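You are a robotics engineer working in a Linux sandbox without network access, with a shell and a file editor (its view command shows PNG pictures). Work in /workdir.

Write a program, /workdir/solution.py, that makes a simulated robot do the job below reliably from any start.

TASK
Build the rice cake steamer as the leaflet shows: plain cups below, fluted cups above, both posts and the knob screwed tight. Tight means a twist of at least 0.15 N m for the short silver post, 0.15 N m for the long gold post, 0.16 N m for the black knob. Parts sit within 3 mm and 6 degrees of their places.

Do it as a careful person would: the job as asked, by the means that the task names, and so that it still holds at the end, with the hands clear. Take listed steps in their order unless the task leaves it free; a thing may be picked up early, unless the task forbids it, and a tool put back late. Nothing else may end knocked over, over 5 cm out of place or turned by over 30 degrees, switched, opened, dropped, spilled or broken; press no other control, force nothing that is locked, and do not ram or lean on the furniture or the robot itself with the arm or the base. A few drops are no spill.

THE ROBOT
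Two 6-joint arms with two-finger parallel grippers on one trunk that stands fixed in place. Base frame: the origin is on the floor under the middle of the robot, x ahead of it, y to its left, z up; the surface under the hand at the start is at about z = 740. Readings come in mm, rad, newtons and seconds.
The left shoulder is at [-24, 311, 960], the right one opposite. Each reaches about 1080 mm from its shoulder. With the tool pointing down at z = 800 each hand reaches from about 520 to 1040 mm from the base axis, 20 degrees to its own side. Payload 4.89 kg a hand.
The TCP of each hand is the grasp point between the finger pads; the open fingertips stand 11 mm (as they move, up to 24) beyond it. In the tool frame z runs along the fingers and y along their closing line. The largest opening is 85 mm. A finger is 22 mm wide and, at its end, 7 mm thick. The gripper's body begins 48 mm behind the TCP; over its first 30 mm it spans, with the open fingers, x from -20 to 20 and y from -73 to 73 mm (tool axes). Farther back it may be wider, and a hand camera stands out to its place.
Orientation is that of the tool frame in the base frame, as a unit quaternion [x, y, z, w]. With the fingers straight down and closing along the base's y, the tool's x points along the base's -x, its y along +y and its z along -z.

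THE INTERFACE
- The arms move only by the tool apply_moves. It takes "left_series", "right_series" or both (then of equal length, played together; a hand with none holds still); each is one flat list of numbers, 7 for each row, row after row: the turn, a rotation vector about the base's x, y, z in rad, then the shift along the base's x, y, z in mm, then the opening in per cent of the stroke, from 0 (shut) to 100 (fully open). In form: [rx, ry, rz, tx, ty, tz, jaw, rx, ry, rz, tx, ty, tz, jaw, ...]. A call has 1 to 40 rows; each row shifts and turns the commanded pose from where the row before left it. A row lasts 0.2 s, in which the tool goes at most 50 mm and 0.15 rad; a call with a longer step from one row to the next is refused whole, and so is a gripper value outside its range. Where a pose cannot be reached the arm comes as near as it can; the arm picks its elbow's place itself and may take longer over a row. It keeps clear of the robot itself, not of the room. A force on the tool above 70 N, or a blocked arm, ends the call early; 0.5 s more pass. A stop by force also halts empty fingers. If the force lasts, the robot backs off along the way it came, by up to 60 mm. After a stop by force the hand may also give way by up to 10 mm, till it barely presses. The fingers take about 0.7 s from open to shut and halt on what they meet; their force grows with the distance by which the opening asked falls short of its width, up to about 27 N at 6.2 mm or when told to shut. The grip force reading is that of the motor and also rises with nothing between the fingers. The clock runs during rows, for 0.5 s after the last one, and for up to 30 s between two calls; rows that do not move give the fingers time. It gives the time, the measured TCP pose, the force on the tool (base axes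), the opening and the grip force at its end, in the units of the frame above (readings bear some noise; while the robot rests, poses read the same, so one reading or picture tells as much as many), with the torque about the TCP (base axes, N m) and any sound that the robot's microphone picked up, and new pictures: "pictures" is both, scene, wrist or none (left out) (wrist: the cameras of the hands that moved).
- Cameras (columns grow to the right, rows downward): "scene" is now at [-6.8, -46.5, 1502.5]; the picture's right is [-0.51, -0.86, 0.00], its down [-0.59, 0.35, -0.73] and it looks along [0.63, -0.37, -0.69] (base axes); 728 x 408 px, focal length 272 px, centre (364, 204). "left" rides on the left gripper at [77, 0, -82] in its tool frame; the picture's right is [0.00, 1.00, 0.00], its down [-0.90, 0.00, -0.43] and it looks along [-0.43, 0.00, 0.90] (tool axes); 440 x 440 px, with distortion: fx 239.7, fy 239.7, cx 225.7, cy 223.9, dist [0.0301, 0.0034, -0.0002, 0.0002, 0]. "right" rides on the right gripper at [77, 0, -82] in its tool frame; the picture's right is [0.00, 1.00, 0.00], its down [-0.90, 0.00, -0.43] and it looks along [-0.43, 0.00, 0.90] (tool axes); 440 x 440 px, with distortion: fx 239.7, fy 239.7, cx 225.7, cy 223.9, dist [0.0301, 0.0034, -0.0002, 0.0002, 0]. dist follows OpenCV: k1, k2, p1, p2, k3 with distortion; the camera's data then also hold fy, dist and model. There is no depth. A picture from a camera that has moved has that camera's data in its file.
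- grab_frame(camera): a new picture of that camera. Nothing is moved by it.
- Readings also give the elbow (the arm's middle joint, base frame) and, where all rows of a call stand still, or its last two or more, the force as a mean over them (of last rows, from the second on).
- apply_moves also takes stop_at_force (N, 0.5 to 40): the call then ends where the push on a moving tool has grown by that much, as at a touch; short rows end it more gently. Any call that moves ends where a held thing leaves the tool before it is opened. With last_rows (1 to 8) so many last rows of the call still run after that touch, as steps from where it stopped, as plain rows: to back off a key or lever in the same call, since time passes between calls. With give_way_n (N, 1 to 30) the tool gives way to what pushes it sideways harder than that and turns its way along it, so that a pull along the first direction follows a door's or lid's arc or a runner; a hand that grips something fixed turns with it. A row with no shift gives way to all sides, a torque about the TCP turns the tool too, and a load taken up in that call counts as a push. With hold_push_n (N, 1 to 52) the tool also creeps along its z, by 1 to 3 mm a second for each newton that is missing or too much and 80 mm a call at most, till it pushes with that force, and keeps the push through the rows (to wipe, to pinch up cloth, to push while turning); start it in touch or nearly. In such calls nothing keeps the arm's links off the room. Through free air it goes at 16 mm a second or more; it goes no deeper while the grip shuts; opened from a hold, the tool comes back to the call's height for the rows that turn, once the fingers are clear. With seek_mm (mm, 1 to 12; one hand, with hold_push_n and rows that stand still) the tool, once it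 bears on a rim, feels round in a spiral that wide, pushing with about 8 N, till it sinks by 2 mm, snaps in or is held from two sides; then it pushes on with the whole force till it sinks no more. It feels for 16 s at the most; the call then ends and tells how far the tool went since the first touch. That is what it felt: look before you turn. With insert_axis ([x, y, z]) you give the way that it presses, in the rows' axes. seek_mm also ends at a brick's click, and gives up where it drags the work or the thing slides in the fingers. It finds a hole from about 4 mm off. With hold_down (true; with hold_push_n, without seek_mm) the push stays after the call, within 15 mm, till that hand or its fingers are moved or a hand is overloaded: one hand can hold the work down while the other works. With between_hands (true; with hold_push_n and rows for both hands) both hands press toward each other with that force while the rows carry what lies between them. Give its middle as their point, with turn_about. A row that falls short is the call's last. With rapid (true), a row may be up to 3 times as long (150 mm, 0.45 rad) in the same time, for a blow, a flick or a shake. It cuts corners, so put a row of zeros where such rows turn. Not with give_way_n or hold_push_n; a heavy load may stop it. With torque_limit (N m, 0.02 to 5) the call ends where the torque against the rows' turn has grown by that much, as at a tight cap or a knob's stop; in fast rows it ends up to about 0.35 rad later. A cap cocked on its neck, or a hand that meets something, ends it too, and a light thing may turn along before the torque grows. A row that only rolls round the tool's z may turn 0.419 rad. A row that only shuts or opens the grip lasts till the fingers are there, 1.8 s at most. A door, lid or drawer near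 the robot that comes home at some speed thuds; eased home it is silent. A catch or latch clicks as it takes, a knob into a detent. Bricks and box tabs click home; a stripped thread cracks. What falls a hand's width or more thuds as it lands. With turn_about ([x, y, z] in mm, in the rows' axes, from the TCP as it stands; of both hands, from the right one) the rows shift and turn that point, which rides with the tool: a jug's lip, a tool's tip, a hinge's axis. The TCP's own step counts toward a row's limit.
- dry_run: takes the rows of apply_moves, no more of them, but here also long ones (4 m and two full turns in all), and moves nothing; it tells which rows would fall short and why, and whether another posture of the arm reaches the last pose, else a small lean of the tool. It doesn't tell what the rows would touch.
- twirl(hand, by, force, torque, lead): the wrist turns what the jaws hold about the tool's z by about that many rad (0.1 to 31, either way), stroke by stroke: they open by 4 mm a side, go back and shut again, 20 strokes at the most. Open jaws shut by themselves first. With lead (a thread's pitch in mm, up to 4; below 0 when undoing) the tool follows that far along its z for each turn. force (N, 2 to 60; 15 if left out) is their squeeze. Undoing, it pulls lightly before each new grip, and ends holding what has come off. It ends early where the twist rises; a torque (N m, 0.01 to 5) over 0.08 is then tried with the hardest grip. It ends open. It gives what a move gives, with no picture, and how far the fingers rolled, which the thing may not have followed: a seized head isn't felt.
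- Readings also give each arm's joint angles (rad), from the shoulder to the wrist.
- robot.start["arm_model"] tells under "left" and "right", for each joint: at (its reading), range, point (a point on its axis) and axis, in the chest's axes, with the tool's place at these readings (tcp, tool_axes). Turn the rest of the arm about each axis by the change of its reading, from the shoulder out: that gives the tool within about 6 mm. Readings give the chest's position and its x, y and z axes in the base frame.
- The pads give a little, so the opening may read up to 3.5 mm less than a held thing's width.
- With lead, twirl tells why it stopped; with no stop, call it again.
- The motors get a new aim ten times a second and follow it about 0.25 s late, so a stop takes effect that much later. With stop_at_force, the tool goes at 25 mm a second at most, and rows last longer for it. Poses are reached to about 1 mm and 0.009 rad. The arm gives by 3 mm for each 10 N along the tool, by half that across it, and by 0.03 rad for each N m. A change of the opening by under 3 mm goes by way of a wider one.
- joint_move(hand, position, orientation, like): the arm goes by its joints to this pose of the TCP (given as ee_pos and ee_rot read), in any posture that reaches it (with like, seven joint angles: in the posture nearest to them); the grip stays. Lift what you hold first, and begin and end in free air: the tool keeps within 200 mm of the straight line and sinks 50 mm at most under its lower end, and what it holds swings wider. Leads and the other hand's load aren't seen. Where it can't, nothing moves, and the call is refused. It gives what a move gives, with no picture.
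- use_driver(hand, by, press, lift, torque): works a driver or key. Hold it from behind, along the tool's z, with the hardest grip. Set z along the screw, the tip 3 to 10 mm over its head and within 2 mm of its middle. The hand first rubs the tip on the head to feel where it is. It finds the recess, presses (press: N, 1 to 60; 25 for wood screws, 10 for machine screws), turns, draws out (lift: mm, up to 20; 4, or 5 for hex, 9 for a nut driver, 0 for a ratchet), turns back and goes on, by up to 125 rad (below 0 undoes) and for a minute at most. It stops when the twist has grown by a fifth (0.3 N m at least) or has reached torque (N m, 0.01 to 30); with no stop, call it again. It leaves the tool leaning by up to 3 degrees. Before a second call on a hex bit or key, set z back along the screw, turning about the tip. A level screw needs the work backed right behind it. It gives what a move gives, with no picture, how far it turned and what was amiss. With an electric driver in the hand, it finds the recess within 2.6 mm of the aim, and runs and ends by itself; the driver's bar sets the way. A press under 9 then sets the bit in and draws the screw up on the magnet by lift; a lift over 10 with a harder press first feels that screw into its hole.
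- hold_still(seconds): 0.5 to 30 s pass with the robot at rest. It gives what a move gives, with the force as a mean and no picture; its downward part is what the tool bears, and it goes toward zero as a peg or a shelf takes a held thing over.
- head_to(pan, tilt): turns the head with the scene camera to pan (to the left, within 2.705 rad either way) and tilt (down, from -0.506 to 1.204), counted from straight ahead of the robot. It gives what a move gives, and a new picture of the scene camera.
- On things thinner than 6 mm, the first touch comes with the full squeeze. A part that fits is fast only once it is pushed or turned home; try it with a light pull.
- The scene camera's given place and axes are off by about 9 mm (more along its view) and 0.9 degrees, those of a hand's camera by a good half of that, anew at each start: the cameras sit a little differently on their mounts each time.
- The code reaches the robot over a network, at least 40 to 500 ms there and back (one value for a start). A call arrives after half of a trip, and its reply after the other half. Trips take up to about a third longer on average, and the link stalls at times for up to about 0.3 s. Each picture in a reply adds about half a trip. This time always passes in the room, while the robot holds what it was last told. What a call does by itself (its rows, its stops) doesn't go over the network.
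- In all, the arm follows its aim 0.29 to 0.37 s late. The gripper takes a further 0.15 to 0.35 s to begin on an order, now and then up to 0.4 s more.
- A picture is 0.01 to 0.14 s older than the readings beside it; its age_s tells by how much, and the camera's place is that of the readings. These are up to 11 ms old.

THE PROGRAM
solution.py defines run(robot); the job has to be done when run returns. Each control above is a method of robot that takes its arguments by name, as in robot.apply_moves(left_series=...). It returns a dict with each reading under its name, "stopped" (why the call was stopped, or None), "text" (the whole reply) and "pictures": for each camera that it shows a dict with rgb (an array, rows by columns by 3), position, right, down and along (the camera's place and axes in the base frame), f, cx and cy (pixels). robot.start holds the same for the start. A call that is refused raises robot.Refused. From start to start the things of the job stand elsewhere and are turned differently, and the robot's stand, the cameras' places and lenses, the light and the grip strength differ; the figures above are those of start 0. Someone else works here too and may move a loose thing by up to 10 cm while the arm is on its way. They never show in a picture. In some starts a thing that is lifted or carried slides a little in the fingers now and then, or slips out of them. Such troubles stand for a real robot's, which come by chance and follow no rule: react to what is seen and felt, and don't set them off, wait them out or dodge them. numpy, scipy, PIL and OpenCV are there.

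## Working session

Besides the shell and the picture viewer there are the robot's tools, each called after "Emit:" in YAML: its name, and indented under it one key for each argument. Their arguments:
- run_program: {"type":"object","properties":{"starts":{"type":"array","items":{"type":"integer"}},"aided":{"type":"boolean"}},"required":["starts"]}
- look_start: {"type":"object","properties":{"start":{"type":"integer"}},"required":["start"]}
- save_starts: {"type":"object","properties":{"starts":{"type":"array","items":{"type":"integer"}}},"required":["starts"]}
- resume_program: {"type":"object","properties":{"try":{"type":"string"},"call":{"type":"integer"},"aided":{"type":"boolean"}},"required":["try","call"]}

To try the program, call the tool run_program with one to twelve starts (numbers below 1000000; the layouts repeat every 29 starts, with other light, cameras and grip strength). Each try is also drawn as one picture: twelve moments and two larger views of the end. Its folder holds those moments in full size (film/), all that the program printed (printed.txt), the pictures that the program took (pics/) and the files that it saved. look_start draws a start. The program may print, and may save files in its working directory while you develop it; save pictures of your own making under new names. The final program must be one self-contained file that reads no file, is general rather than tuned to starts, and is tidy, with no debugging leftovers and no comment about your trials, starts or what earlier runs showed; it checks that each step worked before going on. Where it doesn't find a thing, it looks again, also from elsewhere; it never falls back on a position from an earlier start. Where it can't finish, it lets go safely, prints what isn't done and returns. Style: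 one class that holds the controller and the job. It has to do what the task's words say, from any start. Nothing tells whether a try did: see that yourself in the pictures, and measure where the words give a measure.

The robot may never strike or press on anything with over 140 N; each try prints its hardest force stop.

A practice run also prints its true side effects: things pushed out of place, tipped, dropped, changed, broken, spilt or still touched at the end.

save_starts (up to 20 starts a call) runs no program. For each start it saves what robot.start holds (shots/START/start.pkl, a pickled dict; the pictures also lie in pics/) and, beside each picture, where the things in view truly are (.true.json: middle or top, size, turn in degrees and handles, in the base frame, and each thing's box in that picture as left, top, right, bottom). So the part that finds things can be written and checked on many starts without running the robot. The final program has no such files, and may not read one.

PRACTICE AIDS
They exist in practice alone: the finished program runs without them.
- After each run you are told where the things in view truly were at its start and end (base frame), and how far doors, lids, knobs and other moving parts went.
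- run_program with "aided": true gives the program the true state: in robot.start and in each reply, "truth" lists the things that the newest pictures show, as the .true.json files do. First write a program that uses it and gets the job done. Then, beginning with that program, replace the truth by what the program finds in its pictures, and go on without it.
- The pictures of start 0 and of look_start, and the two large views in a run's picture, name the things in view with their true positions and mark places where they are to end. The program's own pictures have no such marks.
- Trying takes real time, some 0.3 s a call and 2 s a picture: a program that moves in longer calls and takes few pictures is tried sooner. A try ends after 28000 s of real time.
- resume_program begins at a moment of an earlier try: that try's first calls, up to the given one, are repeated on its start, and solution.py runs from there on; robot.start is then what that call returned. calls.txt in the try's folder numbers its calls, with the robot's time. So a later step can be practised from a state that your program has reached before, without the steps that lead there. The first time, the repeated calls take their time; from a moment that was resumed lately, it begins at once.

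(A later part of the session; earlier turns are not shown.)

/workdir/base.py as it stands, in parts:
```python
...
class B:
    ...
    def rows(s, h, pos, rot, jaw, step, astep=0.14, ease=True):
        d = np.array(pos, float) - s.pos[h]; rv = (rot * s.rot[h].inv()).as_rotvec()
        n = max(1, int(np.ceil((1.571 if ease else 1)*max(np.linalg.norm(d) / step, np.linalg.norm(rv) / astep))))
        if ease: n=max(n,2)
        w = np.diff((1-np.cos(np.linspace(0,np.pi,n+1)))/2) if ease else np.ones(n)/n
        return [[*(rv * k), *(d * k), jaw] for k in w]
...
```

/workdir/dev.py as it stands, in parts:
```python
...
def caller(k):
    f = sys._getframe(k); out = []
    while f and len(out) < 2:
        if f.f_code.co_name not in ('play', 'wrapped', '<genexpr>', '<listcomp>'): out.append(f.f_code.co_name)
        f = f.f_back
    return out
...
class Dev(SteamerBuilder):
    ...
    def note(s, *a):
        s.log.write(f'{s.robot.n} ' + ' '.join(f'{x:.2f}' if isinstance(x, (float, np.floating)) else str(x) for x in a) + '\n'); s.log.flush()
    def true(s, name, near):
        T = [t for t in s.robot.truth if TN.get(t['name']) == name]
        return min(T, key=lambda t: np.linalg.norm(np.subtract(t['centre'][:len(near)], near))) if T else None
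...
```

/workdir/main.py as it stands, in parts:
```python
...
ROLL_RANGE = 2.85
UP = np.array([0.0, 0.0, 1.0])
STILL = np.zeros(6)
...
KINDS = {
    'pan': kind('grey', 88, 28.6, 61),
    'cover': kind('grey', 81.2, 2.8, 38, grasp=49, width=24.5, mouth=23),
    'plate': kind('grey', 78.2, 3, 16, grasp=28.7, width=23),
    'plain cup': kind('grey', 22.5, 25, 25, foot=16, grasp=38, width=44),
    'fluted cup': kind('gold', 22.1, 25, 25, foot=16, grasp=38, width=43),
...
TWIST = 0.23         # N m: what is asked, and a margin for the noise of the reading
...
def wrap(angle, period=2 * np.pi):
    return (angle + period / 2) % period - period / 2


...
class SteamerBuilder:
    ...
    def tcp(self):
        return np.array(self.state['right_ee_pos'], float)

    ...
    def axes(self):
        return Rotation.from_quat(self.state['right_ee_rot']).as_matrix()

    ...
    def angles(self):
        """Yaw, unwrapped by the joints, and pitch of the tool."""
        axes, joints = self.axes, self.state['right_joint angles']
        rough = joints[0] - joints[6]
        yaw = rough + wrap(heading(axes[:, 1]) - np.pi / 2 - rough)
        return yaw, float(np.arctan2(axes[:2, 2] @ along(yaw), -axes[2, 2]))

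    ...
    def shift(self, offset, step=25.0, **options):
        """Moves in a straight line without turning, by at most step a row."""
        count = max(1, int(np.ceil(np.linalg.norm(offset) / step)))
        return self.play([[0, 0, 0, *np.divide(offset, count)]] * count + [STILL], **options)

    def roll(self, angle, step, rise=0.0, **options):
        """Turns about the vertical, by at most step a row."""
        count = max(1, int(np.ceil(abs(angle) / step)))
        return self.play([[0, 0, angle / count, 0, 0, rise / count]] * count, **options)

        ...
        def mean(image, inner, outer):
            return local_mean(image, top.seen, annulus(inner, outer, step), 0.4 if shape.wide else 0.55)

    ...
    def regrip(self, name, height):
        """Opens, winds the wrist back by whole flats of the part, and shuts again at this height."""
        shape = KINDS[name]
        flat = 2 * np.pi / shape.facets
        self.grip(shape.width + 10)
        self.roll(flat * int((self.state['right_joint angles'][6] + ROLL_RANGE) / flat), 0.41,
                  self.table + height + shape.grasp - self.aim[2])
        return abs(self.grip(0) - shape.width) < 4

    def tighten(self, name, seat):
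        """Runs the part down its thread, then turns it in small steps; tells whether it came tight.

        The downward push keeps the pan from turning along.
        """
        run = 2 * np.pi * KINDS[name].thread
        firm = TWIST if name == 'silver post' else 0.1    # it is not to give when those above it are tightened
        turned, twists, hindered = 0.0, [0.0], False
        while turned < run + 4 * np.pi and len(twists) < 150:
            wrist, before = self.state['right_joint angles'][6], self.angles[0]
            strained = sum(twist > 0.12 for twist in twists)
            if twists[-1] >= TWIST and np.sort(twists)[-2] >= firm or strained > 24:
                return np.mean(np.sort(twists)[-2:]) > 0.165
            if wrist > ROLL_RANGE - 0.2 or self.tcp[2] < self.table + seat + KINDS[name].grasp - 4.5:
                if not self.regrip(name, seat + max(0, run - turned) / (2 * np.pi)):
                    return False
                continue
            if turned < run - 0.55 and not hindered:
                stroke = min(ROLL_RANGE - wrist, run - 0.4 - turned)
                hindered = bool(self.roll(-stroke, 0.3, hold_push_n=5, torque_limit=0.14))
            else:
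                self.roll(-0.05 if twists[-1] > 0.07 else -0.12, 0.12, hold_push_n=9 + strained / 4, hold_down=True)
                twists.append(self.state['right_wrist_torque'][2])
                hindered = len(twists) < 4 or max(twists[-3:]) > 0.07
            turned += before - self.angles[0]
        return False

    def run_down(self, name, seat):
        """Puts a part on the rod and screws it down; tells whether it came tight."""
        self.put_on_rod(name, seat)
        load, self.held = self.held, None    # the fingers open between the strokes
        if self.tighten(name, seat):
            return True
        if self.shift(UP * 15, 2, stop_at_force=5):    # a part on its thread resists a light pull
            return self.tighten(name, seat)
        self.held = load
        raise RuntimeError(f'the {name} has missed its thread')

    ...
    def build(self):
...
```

```bash
cd /workdir && for r in runs/036_start108 runs/036_start109; do echo == $r; grep '^  #' $r/log.txt | grep 'hold_down' | sed -E "s/'hold_push_n': //; s/, 'hold_down': True//; s/ rows=1//; s/ t=[0-9.]+//; s/roll<roll//; s/ g=[0-9.]+//" | cut -c1-100; done; for r in runs/03[1-4]*; do echo $r $(grep -m1 'grip<regrip.*g=[12]' $r/log.txt | grep -o 'g=[0-9.]*') $(grep 'TIGHT' $r/log.txt | sed -E 's/^[0-9]+ //; s/ post//; s/, /,/g' | awk '{print $2,$3,$5,$6}' | tr '\n' '|'); done | sort -t= -k2 -n | cut -c1-400
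```

```text
== runs/036_start108
  #88  {9.0} p=[778.4, -461.0, 818.6] F=[-1.4, 1.3, 7.3] Tz=0.04 w=21.5 q7=-1.028 
  #89  {9.0} p=[778.3, -460.9, 818.6] F=[-2.6, -0.2, 7.1] Tz=0.07 w=21.5 q7=-0.908 
  #90  {9.0} p=[778.3, -460.9, 818.6] F=[-2.9, -0.3, 7.8] Tz=0.06 w=21.5 q7=-0.792 
  #91  {9.0} p=[778.4, -460.6, 818.2] F=[-2.0, 0.5, 8.1] Tz=0.05 w=21.5 q7=-0.67 
  #92  {9.0} p=[778.8, -460.6, 817.5] F=[-1.7, 0.4, 7.2] Tz=0.13 w=21.5 q7=-0.552 
  #93  {9.25} p=[778.9, -460.6, 817.4] F=[-1.9, -0.2, 10.1] Tz=0.12 w=21.5 q7=-0.504 
  #94  {9.25} p=[778.9, -460.6, 817.3] F=[-1.4, -0.1, 7.9] Tz=0.14 w=21.5 q7=-0.452 
  #95  {9.5} p=[779.0, -460.6, 817.1] F=[-1.6, 1.6, 8.4] Tz=0.09 w=21.5 q7=-0.4 
  #96  {9.5} p=[779.1, -460.6, 817.0] F=[-2.0, -0.5, 10.4] Tz=0.21 w=21.5 q7=-0.351 
  #97  {9.75} p=[779.0, -460.6, 816.7] F=[0.3, 2.2, 7.3] Tz=0.07 w=21.5 q7=-0.3 
  #98  {9.75} p=[779.3, -460.7, 816.1] F=[-0.6, 2.8, 8.4] Tz=0.17 w=21.5 q7=-0.188 
  #99  {10.0} p=[779.4, -460.9, 815.6] F=[-0.2, 2.8, 9.9] Tz=0.14 w=21.5 q7=-0.133 
  #103  {10.25} p=[778.9, -461.6, 818.0] F=[-2.6, 1.4, 8.6] Tz=0.17 w=21.6 q7=-2.707 
  #104  {10.5} p=[779.1, -461.7, 817.7] F=[-0.9, -0.2, 9.4] Tz=0.21 w=21.6 q7=-2.658 
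  #105  {10.75} p=[779.0, -461.7, 817.3] F=[1.2, -0.9, 10.8] Tz=0.14 w=21.6 q7=-2.608 
  #106  {11.0} p=[779.0, -461.7, 816.9] F=[-0.4, -0.6, 9.2] Tz=0.23 w=21.6 q7=-2.557 
  #107  {11.25} p=[779.0, -461.7, 816.5] F=[-2.0, -0.2, 9.0] Tz=0.17 w=21.6 q7=-2.505 
  #108  {11.5} p=[778.8, -461.5, 816.1] F=[-2.2, -0.3, 9.6] Tz=0.11 w=21.6 q7=-2.454 
  #109  {11.5} p=[778.9, -461.7, 815.5] F=[-1.9, 0.9, 9.1] Tz=0.13 w=22.0 q7=-2.402 
  #113  {11.75} p=[779.6, -460.9, 816.3] F=[-2.6, -0.2, 7.3] Tz=0.15 w=21.9 q7=-2.351 
  #114  {12.0} p=[779.7, -461.3, 815.3] F=[-2.7, -0.3, 10.2] Tz=0.09 w=21.9 q7=-2.3 
== runs/036_start109
  #90  {9.0} p=[766.6, -489.3, 819.5] F=[-1.9, 0.1, 8.9] Tz=0.05 w=21.4 q7=-1.072 
  #91  {9.0} p=[766.6, -489.3, 819.5] F=[-1.9, -0.3, 10.2] Tz=0.06 w=21.4 q7=-0.949 
  #92  {9.0} p=[766.6, -489.3, 819.4] F=[-0.9, 1.1, 8.3] Tz=0.08 w=21.4 q7=-0.834 
  #93  {9.0} p=[766.6, -489.3, 819.4] F=[-2.1, 0.4, 10.7] Tz=0.1 w=21.4 q7=-0.78 
  #94  {9.0} p=[766.6, -489.2, 819.4] F=[-1.5, 0.2, 8.0] Tz=0.09 w=21.4 q7=-0.735 
  #95  {9.0} p=[766.6, -489.2, 819.3] F=[-1.7, 0.8, 7.9] Tz=0.12 w=21.4 q7=-0.684 
  #96  {9.0} p=[766.6, -489.2, 818.7] F=[0.1, -0.3, 7.5] Tz=0.18 w=21.9 q7=-0.63 
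  #97  {9.25} p=[766.7, -489.2, 818.6] F=[-0.3, -0.3, 8.2] Tz=0.12 w=21.9 q7=-0.588 
  #98  {9.25} p=[766.9, -489.2, 818.2] F=[-2.2, 0.0, 9.6] Tz=0.12 w=21.9 q7=-0.534 
  #99  {9.25} p=[767.0, -489.1, 817.8] F=[-1.3, -0.5, 7.8] Tz=0.1 w=21.9 q7=-0.485 
  #100  {9.25} p=[766.9, -489.1, 817.3] F=[-1.2, 0.0, 8.4] Tz=0.08 w=21.9 q7=-0.431 
  #101  {9.25} p=[767.0, -489.0, 816.8] F=[-2.2, 1.1, 10.1] Tz=0.03 w=21.6 q7=-0.38 
  #102  {9.25} p=[767.4, -489.3, 816.1] F=[1.6, -1.0, 6.6] Tz=0.06 w=21.6 q7=-0.262 
  #103  {9.25} p=[767.0, -489.1, 815.5] F=[-1.4, 0.2, 8.2] Tz=0.18 w=21.6 q7=-0.147 
  #104  {9.5} p=[767.0, -489.1, 815.3] F=[-0.9, 0.2, 9.7] Tz=0.14 w=21.6 q7=-0.096 
  #105  {9.75} p=[767.1, -489.1, 815.1] F=[1.6, -0.8, 8.2] Tz=0.2 w=21.6 q7=-0.045 
  #109  {10.0} p=[767.3, -489.5, 817.5] F=[-2.6, -0.1, 8.8] Tz=0.1 w=21.7 q7=-2.611 
  #110  {10.0} p=[767.4, -489.6, 817.2] F=[0.6, -1.6, 8.9] Tz=0.11 w=21.7 q7=-2.56 
  #111  {10.0} p=[767.3, -489.6, 816.8] F=[0.1, -0.5, 8.1] Tz=0.04 w=21.7 q7=-2.508 
  #112  {10.0} p=[767.3, -490.0, 816.2] F=[-0.6, -0.9, 7.8] Tz=0.19 w=21.7 q7=-2.395 
  #113  {10.25} p=[767.2, -489.9, 815.9] F=[-0.2, -0.7, 9.1] Tz=0.14 w=21.7 q7=-2.344 
  #114  {10.5} p=[767.2, -489.8, 815.5] F=[0.4, -0.9, 11.2] Tz=0.16 w=21.7 q7=-2.293 
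  #115  {10.75} p=[767.1, -489.7, 815.3] F=[0.1, -0.4, 8.9] Tz=0.14 w=21.7 q7=-2.25 
  #116  {11.0} p=[767.3, -489.9, 814.6] F=[-0.3, -0.8, 10.2] Tz=0.13 w=21.7 q7=-2.194 
runs/031_start32 silver 25.41 -0.71 [2,4,8,5,11,19,21,25]|gold 25.46 0.69 [3,4,7,9,11,14,18,22,24]|knob 38.17 -1.21 [3,6,8,1,15,9,10,9,14,18,17,28]|
runs/031_start34 silver 25.34 -0.66 [2,3,10,12,13,13,17,25]|gold 25.46 -1.16 [2,5,7,10,17,12,18,17,26]|knob 38.35 -0.26 [2,4,7,10,7,14,19,16,17,14,21,15,19,26]|
runs/031_start35 silver 25.59 -2.00 [2,2,13,10,15,14,9,15,17,11,15,15,25]|gold 25.54 -1.30 [4,5,9,8,9,10,10,18,15,18,21,25]|knob 38.32 -0.20 [7,4,8,9,9,10,6,16,13,18,19,17,22,22,27]|
runs/031_start36 silver 25.36 -0.93 [4,2,7,12,16,17,25]|gold 25.61 -1.03 [0,5,4,12,12,11,11,15,13,21,20,28]|knob 38.25 -2.23 [3,2,8,3,11,7,18,16,11,21,17,23]|
runs/031_start43 silver 25.33 -1.51 [4,7,10,11,17,13,22,25]|gold 25.43 -1.51 [5,5,10,11,15,14,20,19,21,25]|knob 38.22 -1.11 [0,6,10,7,9,12,9,12,21,14,16,22,23]|
runs/031_start45 silver 25.41 -1.67 [5,4,4,14,17,19,22,26]|gold 25.43 -1.17 [3,6,11,13,8,9,13,15,20,24]|knob 38.30 -1.17 [7,5,8,9,11,14,12,8,16,16,12,20,18,18,20,25]|
runs/031_start46 silver 25.56 -2.05 [6,11,4,13,12,7,14,21,18,17,24]|gold 25.47 -1.25 [4,8,11,11,8,10,13,16,16,22,22,23]|knob 38.26 -2.15 [2,8,6,9,10,11,9,15,8,11,18,20,18,21,23]|
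runs/031_start53 silver 25.75 -1.63 [2,1,7,10,12,18,20,18,16,13,9,21,22,21,28]|gold 25.44 -0.93 [2,8,5,8,11,10,15,15,22,23]|knob 38.25 -1.73 [4,5,4,3,14,15,14,16,17,17,22,24]|
runs/032_start35 silver 25.70 -2.59 [5,6,7,18,18,16,10,15,13,11,20,21,26,33]|gold 25.70 -0.29 [-1,3,5,4,7,13,19,20,17,17,25]|knob 38.37 -2.59 [2,4,7,10,12,11,15,13,13,19,21,20,20,16,18,25]|
runs/032_start46 silver 25.39 -0.55 [2,6,10,13,16,14,21,23,28]|gold 25.53 -2.05 [3,3,9,9,13,12,10,17,20,19,21,27]|knob 38.30 -4.05 [2,5,1,6,14,11,8,12,9,21,15,16,24]|
runs/033_start9 silver 25.88 -1.87 [8,4,5,8,10,10,15,8,16,12,10,14,13,11,12,17,26,22,24]|gold 25.62 -1.27 [5,3,6,10,9,7,16,14,19,21,26]|knob 38.12 -1.97 [3,5,6,12,16,11,11,11,14,22,23]|
runs/034_start2
runs/033_start2 g=21.1 silver 26.34 -3.15 [1,3,3,13,16,20,5,16,12,15,6,15,15,16,16,13,21,23,11,12,22,17,17,24]|gold 25.60 -1.95 [5,5,9,11,7,12,15,16,21,21,19,25]|knob 38.39 -2.65 [4,6,6,15,7,14,10,18,13,15,11,9,12,17,23]|
runs/032_start21 g=22.2 silver 25.64 -2.29 [8,6,8,6,14,14,15,13,16,12,20,22,26,28]|gold 25.58 -1.89 [2,7,10,9,17,14,15,16,18,17,21,22,25]|
runs/034_start21 g=22.8 silver 26.32 -4.50 [1,5,6,12,22,21,25,22,17,20,16,12,15,12,6,15,12,15,12,12,14,17,18,22,25]|gold 25.63 -1.80 [3,7,8,14,14,12,9,17,19,20,21,22,22,24]|knob 38.29 -0.70 [4,3,7,12,11,15,12,5,16,15,18,19,23]|
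runs/033_start21 g=23.2 silver 25.79 -2.66 [2,6,14,14,13,16,14,9,10,15,11,14,15,20,19,27,29]|gold 25.38 -0.36 [4,4,9,10,14,13,13,18,24]|knob 38.43 -2.46 [5,7,9,6,12,8,9,12,13,15,14,15,18,17,21,22,26]|
runs/032_start51 g=23.4 silver 26.24 -4.67 [6,8,6,12,13,14,21,15,17,12,15,11,11,3,17,12,6,7,16,24,21,25]|gold 26.05 -3.57 [4,5,6,11,17,16,17,20,15,12,18,19,20,17,17,22,13,15,14,20,28]|knob 38.13 -0.67 [4,7,9,6,12,8,12,19,13,21,24]|
runs/031_start51 g=24.6 silver 25.86 -4.14 [4,4,8,14,15,17,19,13,13,14,9,9,9,7,17,21,25]|gold 25.90 -2.54 [6,5,10,7,12,12,13,16,19,20,16,17,16,17,14,15,19,26]|TIGHT knob z 4.56|knob 38.15 -1.04 [5,5,10,10,13,8,10,8,9,11,15,17,25]|
runs/031_start48 g=25.9 silver 25.51 -1.94 [1,6,4,13,10,12,17,17,22,26]|gold 26.62 -3.44 [2,8,8,9,9,7,14,19,13,18,17,15,15,7,7,13,14,9,6,19,18,16,21,21,16,7,18,24]|knob 38.12 -2.34 [3,3,6,7,10,13,4,23]|
runs/032_start48 g=26.3 silver 25.76 -1.76 [8,4,3,3,10,12,13,11,15,22,21,18,15,23,24]|gold 25.64 -1.36 [2,7,9,8,14,16,14,14,20,18,17,19,17,24]|knob 38.62 -4.96 [1,7,7,6,13,16,16,18,13,20,17,17,14,8,10,10,2,24]|
runs/031_start44 g=26.6 silver 25.68 -4.17 [0,4,6,12,18,8,10,7,11,9,16,24]|gold 25.73 -1.97 [0,3,10,4,6,11,15,15,18,15,14,19,23]|knob 38.30 -1.57 [5,6,9,2,10,1,9,8,9,10,12,16,24]|
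runs/031_start47 g=27.5 silver 25.51 -0.97 [2,6,7,12,18,17,12,21,22,27]|gold 25.35 -0.47 [3,4,5,15,16,15,23]|knob 38.23 -1.37 [1,4,8,11,12,5,12,21,19,17,18,15,24]|
runs/032_start3 g=27.9 silver 25.98 -4.14 [1,7,8,12,14,19,20,23,20,19,14,12,8,7,11,6,20,24]|gold 25.96 -2.24 [3,3,6,14,9,12,18,15,16,21,12,18,20,20,18,18,19,15,23]|knob 38.36 -2.44 [5,4,4,8,7,10,7,11,19,14,14,18,28]|
```

```bash
cd /workdir && python - <<'EOF'
s = open('main.py').read()
def rep(a, b):
    global s
    assert s.count(a) == 1, (a, s.count(a))
    s = s.replace(a, b)
rep('''    def roll(self, angle, step, rise=0.0, **options):''', '''    def roll(self, angle, step, **options):''')
rep('''[[0, 0, angle / count, 0, 0, rise / count]]''', '''[[0, 0, angle / count, 0, 0, 0]]''')
rep('''ROLL_RANGE) / flat), 0.41,
                  self.table + height + shape.grasp - self.aim[2])
''', '''ROLL_RANGE) / flat), 0.41)
        self.shift(UP * (self.table + height + shape.grasp - self.aim[2]))
''')
open('main.py', 'w').write(s)
EOF
cat > exp8.py <<'EOF'

class Exp(Dev):
    def play(s, rows, **k):
        try: return super().play(rows, **k)
        except s.robot.Refused as e:
            s.note('REFUSED', caller(1), len(rows), [round(float(v), 3) for v in rows[0]], 'tool z', [round(float(v), 4) for v in s.axes[:, 2]], e); raise
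    def look(s, tag):
        s.robot.grab_frame(camera='right')
        y = [(s.true(n, s.axis) or {'yaw': np.nan})['yaw'] for n in ('silver post', 'pan', 'plate')]
        if tag == 'start': s.y0 = y
        d = -wrap(np.subtract(y, s.y0), 360)
        s.note('X', tag, 'post-pan', d[0] - d[1], 'pan', d[1], 'plate-pan', d[2] - d[1], 'hand', np.degrees(s.turned - 8 * np.pi), 'z', s.tcp[2] - 820, s.tw); s.tw = []
    def tighten(s, name, seat):
        s.tw, s.turned = [], 0.0; run = 8 * np.pi; s.look('start')
        while s.turned < run - 0.55:
            wrist = s.state['right_joint angles'][6]
            if wrist > ROLL_RANGE - 0.2: s.regrip(name, seat + max(0, run - s.turned) / (2 * np.pi)); continue
            s.roll(-min(ROLL_RANGE - wrist, run - 0.4 - s.turned), 0.3, hold_push_n=5, torque_limit=0.14)
        s.regrip(name, seat); s.look('run')
        for k in range(6):
            for _ in range(3): s.roll(-0.05, 0.12, hold_push_n=9, hold_down=True)
            s.look('p9')
        for push in (11, 9, 7, 5.5, 4):
            s.regrip(name, seat)
            for k in range(2):
                for _ in range(5): s.roll(-0.052, 0.12, hold_push_n=push, hold_down=True)
                s.look(f'p{push}')
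        for push, step in ((9, 0.13), (9, 0.27), (7, 0.27), (12, 0.27)):
            s.regrip(name, seat); s.play([STILL] * 3, hold_push_n=push, hold_down=True)
            s.roll(-0.52, step, hold_push_n=push, hold_down=True); s.look(f'fast p{push} {step}')
        s.regrip(name, seat)
        s.state = s.robot.twirl(hand='right', by=0.6, force=60, torque=0.3); s.look('twirl'); s.note('X', s.state['text'][:300].replace('\n', ' '))
        s.aim = s.tcp
        return True
    def fill(s, *a):
        for row in ([0,0,.41,0,0,0],[.005,0,.41,0,0,0],[.01,0,.41,0,0,0],[.02,0,.41,0,0,0],[.04,0,.41,0,0,0]):
            try: s.play([np.array(row) * np.sign(s.state['right_joint angles'][6])]); s.note('OK', row)
            except s.robot.Refused: pass
        raise LookupError('end')
def run(robot):
    d = Exp(robot)
    try: d.build()
    except Exception: print(traceback.format_exc()[-900:])
EOF
cat main.py dev.py exp8.py > solution.py
```

```text
(no output)
```

Emit:
run_program:
  starts: [108,109,47]
  aided: true

```text
start 108: the program ran to its end; ended at 381 s after 246 calls; force stops 0; side effects: none; picture: runs/037_start108/film.png
truly, at the start (base frame, mm): steamer water pan middle [776.0, -461.0, 770.0], turned -132.0 degrees; red spacer middle [528.0, -431.0, 752.0], turned -53.0 degrees; five-hole plate middle [946.0, -330.0, 748.0], turned -136.0 degrees; plain silver cup middle [606.0, -343.0, 753.0], turned 25.0 degrees; plain silver cup middle [636.0, -265.0, 753.0], turned 20.0 degrees; plain silver cup middle [472.0, -456.0, 753.0], turned 152.0 degrees; plain silver cup middle [466.0, -578.0, 753.0], turned 147.0 degrees; plain silver cup middle [338.0, -606.0, 753.0], turned 83.0 degrees; five-hole plate middle [873.0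, -105.0, 748.0], turned -33.0 degrees; fluted gold cup middle [818.0, -287.0, 753.0], turned 122.0 degrees; fluted gold cup middle [587.0, -469.0, 753.0], turned -61.0 degrees; fluted gold cup middle [421.0, -738.0, 753.0], turned -170.0 degrees; fluted gold cup middle [542.0, -523.0, 753.0], turned -137.0 degrees; fluted gold cup middle [511.0, -772.0, 753.0], turned 142.0 degrees; cone drip cover middle [621.0, -637.0, 759.0], turned 135.0 degrees; short silver post middle [793.0, -224.0, 771.0], turned 42.0 degrees
truly, at the end (base frame, mm): steamer water pan middle [779.0, -461.0, 770.0], turned -165.0 degrees; five-hole plate middle [946.0, -330.0, 748.0], turned -136.0 degrees; plain silver cup middle [606.0, -343.0, 753.0], turned 25.0 degrees; plain silver cup middle [636.0, -265.0, 753.0], turned 20.0 degrees; plain silver cup middle [472.0, -456.0, 753.0], turned 152.0 degrees; five-hole plate middle [778.0, -462.0, 780.0], turned -68.0 degrees; fluted gold cup middle [818.0, -287.0, 753.0], turned 122.0 degrees; fluted gold cup middle [587.0, -469.0, 753.0], turned -61.0 degrees; fluted gold cup middle [421.0, -738.0, 753.0], turned -170.0 degrees; fluted gold cup middle [542.0, -523.0, 753.0], turned -137.0 degrees; cone drip cover middle [621.0, -637.0, 759.0], turned 135.0 degrees; short silver post middle [779.0, -461.0, 819.0], turned -6.0 degrees; long gold post middle [693.0, -315.0, 776.0], turned -124.0 degrees; black knob middle [737.0, -263.0, 752.0], turned -67.0 degrees; leaflet middle [942.0, -611.0, 873.0], turned -135.0 degrees
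Given up: end. Not done: plain cup, plate, gold post, fluted cup, cover, knob.

start 109: the program ran to its end; ended at 362 s after 252 calls; force stops 0; side effects: none; picture: runs/037_start109/film.png
truly, at the start (base frame, mm): steamer water pan middle [765.0, -487.0, 770.0], turned -133.0 degrees; red spacer middle [722.0, -225.0, 752.0], turned 155.0 degrees; five-hole plate middle [933.0, -346.0, 748.0], turned -135.0 degrees; plain silver cup middle [624.0, -345.0, 753.0], turned -137.0 degrees; plain silver cup middle [496.0, -442.0, 753.0], turned -102.0 degrees; plain silver cup middle [313.0, -624.0, 753.0], turned 164.0 degrees; plain silver cup middle [427.0, -504.0, 753.0], turned 84.0 degrees; plain silver cup middle [380.0, -710.0, 753.0], turned 125.0 degrees; five-hole plate middle [865.0, -142.0, 748.0], turned -51.0 degrees; fluted gold cup middle [555.0, -368.0, 753.0], turned -45.0 degrees; fluted gold cup middle [583.0, -465.0, 753.0], turned 148.0 degrees; fluted gold cup middle [509.0, -542.0, 753.0], turned 164.0 degrees; fluted gold cup middle [362.0, -561.0, 753.0], turned -2.0 degrees; fluted gold cup middle [453.0, -590.0, 753.0], turned -32.0 degrees; cone drip cover middle [620.0, -626.0, 759.0], turned 130.0 degrees; short silver post middle [745.0, -329.0, 771.0], turned -1.0 degrees
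truly, at the end (base frame, mm): steamer water pan middle [763.0, -487.0, 770.0], turned 173.0 degrees; five-hole plate middle [933.0, -346.0, 748.0], turned -135.0 degrees; plain silver cup middle [624.0, -345.0, 753.0], turned -137.0 degrees; plain silver cup middle [496.0, -442.0, 753.0], turned -102.0 degrees; plain silver cup middle [313.0, -624.0, 753.0], turned 164.0 degrees; plain silver cup middle [380.0, -710.0, 753.0], turned 125.0 degrees; five-hole plate middle [763.0, -487.0, 780.0], turned -110.0 degrees; fluted gold cup middle [555.0, -368.0, 753.0], turned -45.0 degrees; fluted gold cup middle [583.0, -465.0, 753.0], turned 148.0 degrees; fluted gold cup middle [509.0, -542.0, 753.0], turned 164.0 degrees; cone drip cover middle [620.0, -626.0, 759.0], turned 130.0 degrees; short silver post middle [763.0, -487.0, 819.0], turned -94.0 degrees; long gold post middle [694.0, -362.0, 776.0], turned 148.0 degrees; black knob middle [662.0, -404.0, 752.0], turned 50.0 degrees; leaflet middle [928.0, -623.0, 873.0], turned -135.0 degrees
Given up: end. Not done: plain cup, plate, gold post, fluted cup, cover, knob.

start 47: the program ran to its end; ended at 333 s after 251 calls; force stops 0; side effects: none; picture: runs/037_start47/film.png
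truly, at the start (base frame, mm): steamer water pan middle [767.0, -463.0, 770.0], turned -135.0 degrees; red spacer middle [632.0, -310.0, 752.0], turned 106.0 degrees; five-hole plate middle [933.0, -346.0, 748.0], turned -135.0 degrees; plain silver cup middle [570.0, -363.0, 753.0], turned -149.0 degrees; plain silver cup middle [585.0, -477.0, 753.0], turned -55.0 degrees; plain silver cup middle [451.0, -443.0, 753.0], turned -12.0 degrees; plain silver cup middle [414.0, -547.0, 753.0], turned 136.0 degrees; plain silver cup middle [339.0, -609.0, 753.0], turned -89.0 degrees; five-hole plate middle [860.0, -108.0, 748.0], turned 173.0 degrees; fluted gold cup middle [632.0, -420.0, 753.0], turned 135.0 degrees; fluted gold cup middle [511.0, -567.0, 753.0], turned -176.0 degrees; fluted gold cup middle [551.0, -799.0, 753.0], turned -42.0 degrees; fluted gold cup middle [440.0, -656.0, 753.0], turned -38.0 degrees; fluted gold cup middle [512.0, -721.0, 753.0], turned 83.0 degrees; cone drip cover middle [627.0, -636.0, 759.0], turned 136.0 degrees; short silver post middle [717.0, -242.0, 771.0], turned 85.0 degrees
truly, at the end (base frame, mm): steamer water pan middle [770.0, -467.0, 770.0], turned 70.0 degrees; red spacer middle [771.0, -467.0, 760.0], turned -49.0 degrees; five-hole plate middle [933.0, -346.0, 748.0], turned -135.0 degrees; plain silver cup middle [570.0, -363.0, 753.0], turned -149.0 degrees; plain silver cup middle [585.0, -477.0, 753.0], turned -55.0 degrees; plain silver cup middle [451.0, -443.0, 753.0], turned -12.0 degrees; five-hole plate middle [770.0, -467.0, 780.0], turned 15.0 degrees; fluted gold cup middle [632.0, -420.0, 753.0], turned 135.0 degrees; fluted gold cup middle [511.0, -567.0, 753.0], turned -176.0 degrees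; cone drip cover middle [627.0, -636.0, 759.0], turned 136.0 degrees; short silver post middle [770.0, -467.0, 819.0], turned -93.0 degrees; long gold post middle [530.0, -406.0, 776.0], turned -125.0 degrees; black knob middle [679.0, -366.0, 752.0], turned -80.0 degrees; leaflet middle [937.0, -617.0, 873.0], turned -134.0 degrees
Given up: end. Not done: plain cup, plate, gold post, fluted cup, cover, knob.
```

```bash
cd /workdir && for r in runs/037_*; do echo == $r; grep -v '^  #' $r/log.txt | grep 'REFUSED\|OK\| X ' | cut -c1-200; grep 'torque.: 0.3' $r/log.txt | cut -c1-500; done
```

```text
== runs/037_start108
67 X start post-pan 0.00 pan -0.00 plate-pan 0.00 hand -1440.00 z 4.30 []
98 X run post-pan -24.00 pan 1.00 plate-pan 0.00 hand -23.17 z -1.10 []
102 X p9 post-pan -15.00 pan 1.00 plate-pan 0.00 hand -14.82 z -1.20 [2, 1, 4]
106 X p9 post-pan -7.00 pan 1.00 plate-pan 1.00 hand -6.42 z -1.20 [4, 4, 7]
110 X p9 post-pan -1.00 pan 1.00 plate-pan 2.00 hand 2.16 z -1.50 [7, 8, 6]
114 X p9 post-pan 0.00 pan 1.00 plate-pan 2.00 hand 10.59 z -2.20 [8, 7, 11]
118 X p9 post-pan 6.00 pan 1.00 plate-pan 2.00 hand 19.07 z -2.60 [15, 16, 22]
122 X p9 post-pan 10.00 pan 1.00 plate-pan 2.00 hand 27.59 z -3.10 [17, 16, 20]
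132 X p11 post-pan 10.00 pan 1.00 plate-pan 2.00 hand 42.32 z -3.10 [9, 8, 3, 6, 10]
138 X p11 post-pan 11.00 pan 1.00 plate-pan 2.00 hand 57.11 z -5.20 [8, 8, 13, 21, 19]
148 X p9 post-pan 11.00 pan 1.00 plate-pan 2.00 hand 71.94 z -3.40 [4, 7, 4, 10, 9]
154 X p9 post-pan 11.00 pan 2.00 plate-pan 1.00 hand 86.17 z -4.60 [7, 8, 13, 17, 14]
164 X p7 post-pan 12.00 pan 2.00 plate-pan 2.00 hand 100.57 z -2.90 [9, 13, 9, 9, 11]
170 X p7 post-pan 12.00 pan 2.00 plate-pan 2.00 hand 115.21 z -3.90 [12, 10, 14, 14, 18]
180 X p5.5 post-pan 13.00 pan 2.00 plate-pan 2.00 hand 130.03 z -2.60 [10, 12, 16, 3, 13]
186 X p5.5 post-pan 14.00 pan 2.00 plate-pan 2.00 hand 144.67 z -3.30 [14, 10, 10, 17, 14]
196 X p4 post-pan 14.00 pan 4.00 plate-pan 2.00 hand 159.01 z -2.10 [16, 16, 16, 6, 10]
202 X p4 post-pan 14.00 pan 4.00 plate-pan 2.00 hand 173.81 z -2.60 [12, 12, 10, 11, 13]
209 X fast p9 0.13 post-pan 15.00 pan 4.00 plate-pan 2.00 hand 203.20 z -2.80 [12]
216 X fast p9 0.27 post-pan 15.00 pan 4.00 plate-pan 2.00 hand 232.43 z -5.50 [12]
223 X fast p7 0.27 post-pan 15.00 pan 4.00 plate-pan 2.00 hand 261.75 z -5.20 [12]
230 X fast p12 0.27 post-pan 15.00 pan 4.00 plate-pan 2.00 hand 291.09 z -6.20 [11]
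236 X twirl post-pan 15.00 pan 33.00 plate-pan 2.00 hand 291.09 z -4.90 []
236 X clock: 367.5 left_ee_pos: [450.6, 300.3, 1080.4] left_ee_rot: [0.0, 1.0, 0.0, 0.0] left_wrist_force: [-0.1, -0.2, -0.3] left_mean force: [0.09, 0.05, 0.2] left_wrist_torque: [-0.01, -0.02, -0.02
239 OK [0, 0, 0.41, 0, 0, 0]
240 OK [0.005, 0, 0.41, 0, 0, 0]
241 OK [0.01, 0, 0.41, 0, 0, 0]
242 OK [0.02, 0, 0.41, 0, 0, 0]
243 OK [0.04, 0, 0.41, 0, 0, 0]
  #235 t=367.5 tighten<run_down rows=0 {'hand': 'right', 'by': 0.6, 'force': 60, 'torque': 0.3} p=[778.8, -462.4, 815.1] F=[1.3, 0.1, 0.3] Tz=0.0 w=33.2 g=0.0 q7=-1.778 ['fingers rolled: 0.593', 'strokes: 1']
== runs/037_start109
73 X start post-pan 0.00 pan -0.00 plate-pan 0.00 hand -1440.00 z 3.80 []
104 X run post-pan -24.00 pan 1.00 plate-pan 0.00 hand -23.01 z -1.70 []
108 X p9 post-pan -16.00 pan 1.00 plate-pan 1.00 hand -14.48 z -1.80 [2, 4, 3]
112 X p9 post-pan -7.00 pan 1.00 plate-pan 1.00 hand -5.82 z -1.80 [4, 6, 4]
116 X p9 post-pan 1.00 pan 1.00 plate-pan 2.00 hand 2.61 z -1.90 [5, 6, 11]
120 X p9 post-pan 6.00 pan 1.00 plate-pan 2.00 hand 11.10 z -2.30 [8, 13, 7]
124 X p9 post-pan 6.00 pan 1.00 plate-pan 2.00 hand 19.82 z -3.70 [9, 7, 9]
128 X p9 post-pan 6.00 pan 1.00 plate-pan 2.00 hand 28.34 z -4.50 [3, 4, 5]
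138 X p11 post-pan 10.00 pan 1.00 plate-pan 2.00 hand 43.03 z -3.90 [18, 15, 22, 15, 9]
144 X p11 post-pan 9.00 pan 2.00 plate-pan 1.00 hand 57.97 z -8.00 [2, 3, 10, 8, -9]
154 X p9 post-pan 11.00 pan 2.00 plate-pan 2.00 hand 72.51 z -4.70 [19, 24, 16, 18, 16]
160 X p9 post-pan 12.00 pan 2.00 plate-pan 2.00 hand 87.54 z -6.60 [14, 6, 6, 8, 5]
170 X p7 post-pan 12.00 pan 4.00 plate-pan 2.00 hand 102.24 z -2.50 [14, 20, 23, 20, 19]
176 X p7 post-pan 13.00 pan 4.00 plate-pan 2.00 hand 117.03 z -3.90 [4, 15, 11, 9, 12]
186 X p5.5 post-pan 13.00 pan 8.00 plate-pan 2.00 hand 131.41 z -2.70 [12, 15, 16, 14, 18]
192 X p5.5 post-pan 14.00 pan 11.00 plate-pan 2.00 hand 146.44 z -3.70 [21, 15, 18, 12, 19]
202 X p4 post-pan 15.00 pan 12.00 plate-pan 2.00 hand 161.07 z -1.50 [13, 11, 12, 13, 17]
208 X p4 post-pan 15.00 pan 20.00 plate-pan 2.00 hand 176.02 z -2.20 [17, 29, 16, 19, 17]
215 X fast p9 0.13 post-pan 15.00 pan 21.00 plate-pan 2.00 hand 205.37 z -2.90 [22]
222 X fast p9 0.27 post-pan 16.00 pan 22.00 plate-pan 2.00 hand 234.47 z -5.20 [25]
229 X fast p7 0.27 post-pan 16.00 pan 24.00 plate-pan 2.00 hand 263.99 z -4.40 [23]
236 X fast p12 0.27 post-pan 17.00 pan 24.00 plate-pan 3.00 hand 293.68 z -5.60 [11]
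242 X twirl post-pan 16.00 pan 54.00 plate-pan 2.00 hand 293.68 z -5.00 []
242 X clock: 349.2 left_ee_pos: [450.2, 300.3, 1080.9] left_ee_rot: [0.0, 1.0, 0.0, 0.0] left_wrist_force: [0.3, 0.3, -0.4] left_mean force: [-0.08, 0.25, -0.14] left_wrist_torque: [-0.01, 0.03, 0.05]
245 OK [0, 0, 0.41, 0, 0, 0]
246 OK [0.005, 0, 0.41, 0, 0, 0]
247 OK [0.01, 0, 0.41, 0, 0, 0]
248 OK [0.02, 0, 0.41, 0, 0, 0]
249 OK [0.04, 0, 0.41, 0, 0, 0]
  #241 t=349.2 tighten<run_down rows=0 {'hand': 'right', 'by': 0.6, 'force': 60, 'torque': 0.3} p=[763.9, -485.1, 815.0] F=[0.3, -0.4, 0.3] Tz=0.02 w=33.5 g=0.0 q7=-1.785 ['fingers rolled: 0.593', 'strokes: 1']
== runs/037_start47
72 X start post-pan 0.00 pan -0.00 plate-pan 0.00 hand -1440.00 z 4.90 []
103 X run post-pan -23.00 pan -0.00 plate-pan 0.00 hand -22.72 z -0.50 []
107 X p9 post-pan -14.00 pan -0.00 plate-pan 0.00 hand -14.34 z -0.60 [1, 1, 3]
111 X p9 post-pan -6.00 pan -0.00 plate-pan 1.00 hand -6.09 z -0.60 [2, 6, 9]
115 X p9 post-pan 0.00 pan -0.00 plate-pan 1.00 hand 2.55 z -0.80 [8, 11, 14]
119 X p9 post-pan 7.00 pan -0.00 plate-pan 1.00 hand 10.97 z -0.80 [11, 11, 19]
123 X p9 post-pan 11.00 pan -0.00 plate-pan 1.00 hand 19.55 z -1.00 [17, 20, 23]
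127 X p9 post-pan 16.00 pan -0.00 plate-pan 2.00 hand 27.98 z -1.20 [21, 26, 30]
137 X p11 post-pan 16.00 pan 1.00 plate-pan 1.00 hand 42.71 z -3.20 [24, 18, 17, 18, 14]
143 X p11 post-pan 17.00 pan 1.00 plate-pan 2.00 hand 57.33 z -4.10 [4, 10, 15, 16, 20]
153 X p9 post-pan 17.00 pan 3.00 plate-pan 1.00 hand 71.80 z -2.60 [25, 20, 25, 10, 19]
159 X p9 post-pan 18.00 pan 3.00 plate-pan 1.00 hand 86.84 z -3.40 [19, 15, 10, 19, 19]
169 X p7 post-pan 19.00 pan 10.00 plate-pan 2.00 hand 101.25 z -2.20 [25, 27, 25, 22, 19]
175 X p7 post-pan 20.00 pan 12.00 plate-pan 2.00 hand 116.28 z -2.70 [26, 19, 15, 17, 8]
185 X p5.5 post-pan 21.00 pan 22.00 plate-pan 2.00 hand 130.69 z -0.70 [13, 25, 24, 22, 27]
191 X p5.5 post-pan 21.00 pan 35.00 plate-pan 2.00 hand 145.82 z -0.80 [20, 30, 23, 19, 22]
201 X p4 post-pan 22.00 pan 43.00 plate-pan 2.00 hand 160.58 z -0.40 [21, 13, 21, 11, 21]
207 X p4 post-pan 21.00 pan 48.00 plate-pan 2.00 hand 175.54 z -0.70 [17, 18, 19, 17, 18]
214 X fast p9 0.13 post-pan 22.00 pan 75.00 plate-pan 2.00 hand 204.84 z -1.00 [27]
221 X fast p9 0.27 post-pan 22.00 pan 85.00 plate-pan 2.00 hand 234.33 z -3.80 [24]
228 X fast p7 0.27 post-pan 22.00 pan 113.00 plate-pan 2.00 hand 263.24 z -1.50 [23]
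235 X fast p12 0.27 post-pan 22.00 pan 121.00 plate-pan 2.00 hand 292.40 z -3.60 [30]
241 X twirl post-pan 22.00 pan 155.00 plate-pan 2.00 hand 292.40 z -2.40 []
241 X clock: 322.9 left_ee_pos: [448.9, 298.4, 1080.8] left_ee_rot: [0.0, 1.0, 0.0, 0.0] left_wrist_force: [-0.5, -0.5, 0.2] left_mean force: [-0.3, 0.02, -0.02] left_wrist_torque: [-0.01, 0.03, 0.02]
244 OK [0, 0, 0.41, 0, 0, 0]
245 OK [0.005, 0, 0.41, 0, 0, 0]
246 OK [0.01, 0, 0.41, 0, 0, 0]
247 OK [0.02, 0, 0.41, 0, 0, 0]
248 OK [0.04, 0, 0.41, 0, 0, 0]
  #240 t=322.9 tighten<run_down rows=0 {'hand': 'right', 'by': 0.6, 'force': 60, 'torque': 0.3} p=[770.0, -467.0, 817.6] F=[-0.5, -0.4, -0.6] Tz=0.01 w=33.4 g=0.1 q7=-1.778 ['fingers rolled: 0.593', 'strokes: 1']
```

```bash
cd /workdir && python - <<'EOF'
s = open('main.py').read()
a = s.index('    def tighten(self'); b = s.index('    def run_down(self')
s = s[:a] + '''    def tighten(self, name, seat):
        """Runs the part down its thread, then turns it in small steps; tells whether it came tight.

        A downward push keeps the pan from turning along; it is eased where it makes the fingers slide.
        """
        run = 2 * np.pi * KINDS[name].thread
        firm = TWIST if name == 'silver post' else 0.1    # it is not to give when those above it are tightened
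        turned, twists, hindered, push = 0.0, [0.0], False, 9.0
        while turned < run + 4 * np.pi and len(twists) < 150 and sum(twist > 0.12 for twist in twists) < 25:
            wrist, yaw, height = self.state['right_joint angles'][6], self.angles[0], self.tcp[2]
            if twists[-1] >= TWIST and np.sort(twists)[-2] >= firm:
                break
            if wrist > ROLL_RANGE - 0.2 or height < self.table + seat + KINDS[name].grasp - 4.5:
                if not self.regrip(name, seat + max(0, run - turned) / (2 * np.pi)):
                    return False
                continue
            if turned < run - 0.55 and not hindered:
                stroke = min(ROLL_RANGE - wrist, run - 0.4 - turned)
                hindered = bool(self.roll(-stroke, 0.3, hold_push_n=5, torque_limit=0.14))
            else:
                self.roll(-0.05 if twists[-1] > 0.07 else -0.12, 0.12, hold_push_n=push, hold_down=True)
                twists.append(self.state['right_wrist_torque'][2])
                hindered = len(twists) < 4 or max(twists[-3:]) > 0.07
                if self.tcp[2] < height - 0.15:
                    push = max(push - 0.25, 6.5)
                elif twists[-1] > 0.12:
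                    push += 0.25
            turned += yaw - self.angles[0]
        return np.mean(np.sort(twists)[-2:]) > 0.165

''' + s[b:]
open('main.py', 'w').write(s)
EOF
grep -h 'check_hold' runs/03*/log.txt | sed 's/ post/_post/; s/ cup/_cup/' | awk '{n=$9; k[n]++; if($4<0.5||$6>3.5||$11>3.5) print n,$4,$6,$11,$13}' | sort | column -c 200; ls runs/035_start103/pics | head -50 | tr '\n' ' '; cat runs/035_start103/pics/$(ls runs/035_start103/pics | grep json | sed -n 20p)
```

```text
000_left.json 000_left.png 000_right.json 000_right.png 000_scene.json 000_scene.png 004_right.json 004_right.png 006_right.json 006_right.png 009_right.json 009_right.png 011_right.json 011_right.png 014_right.json 014_right.png 016_right.json 016_right.png 019_right.json 019_right.png 021_right.json 021_right.png 024_right.json 024_right.png 026_right.json 026_right.png 029_right.json 029_right.png 032_right.json 032_right.png 034_right.json 034_right.png 038_right.json 038_right.png 043_right.json 043_right.png 051_right.json 051_right.png 053_right.json 053_right.png 057_right.json 057_right.png 062_right.json 062_right.png 073_right.json 073_right.png 075_right.json 075_right.png 079_right.json 079_right.png {"position": [804.4, -107.6, 939.3], "right": [0.5128, 0.8586, 0.0037], "down": [0.7734, -0.4637, 0.4323], "along": [0.3728, -0.2188, -0.9017], "f": 239.7, "cx": 225.7, "cy": 223.9, "fy": 239.7, "dist": [0.0301, 0.0034, -0.0002, 0.0002, 0], "model": "radial", "age_s": 0.024}bash: column: command not found
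```

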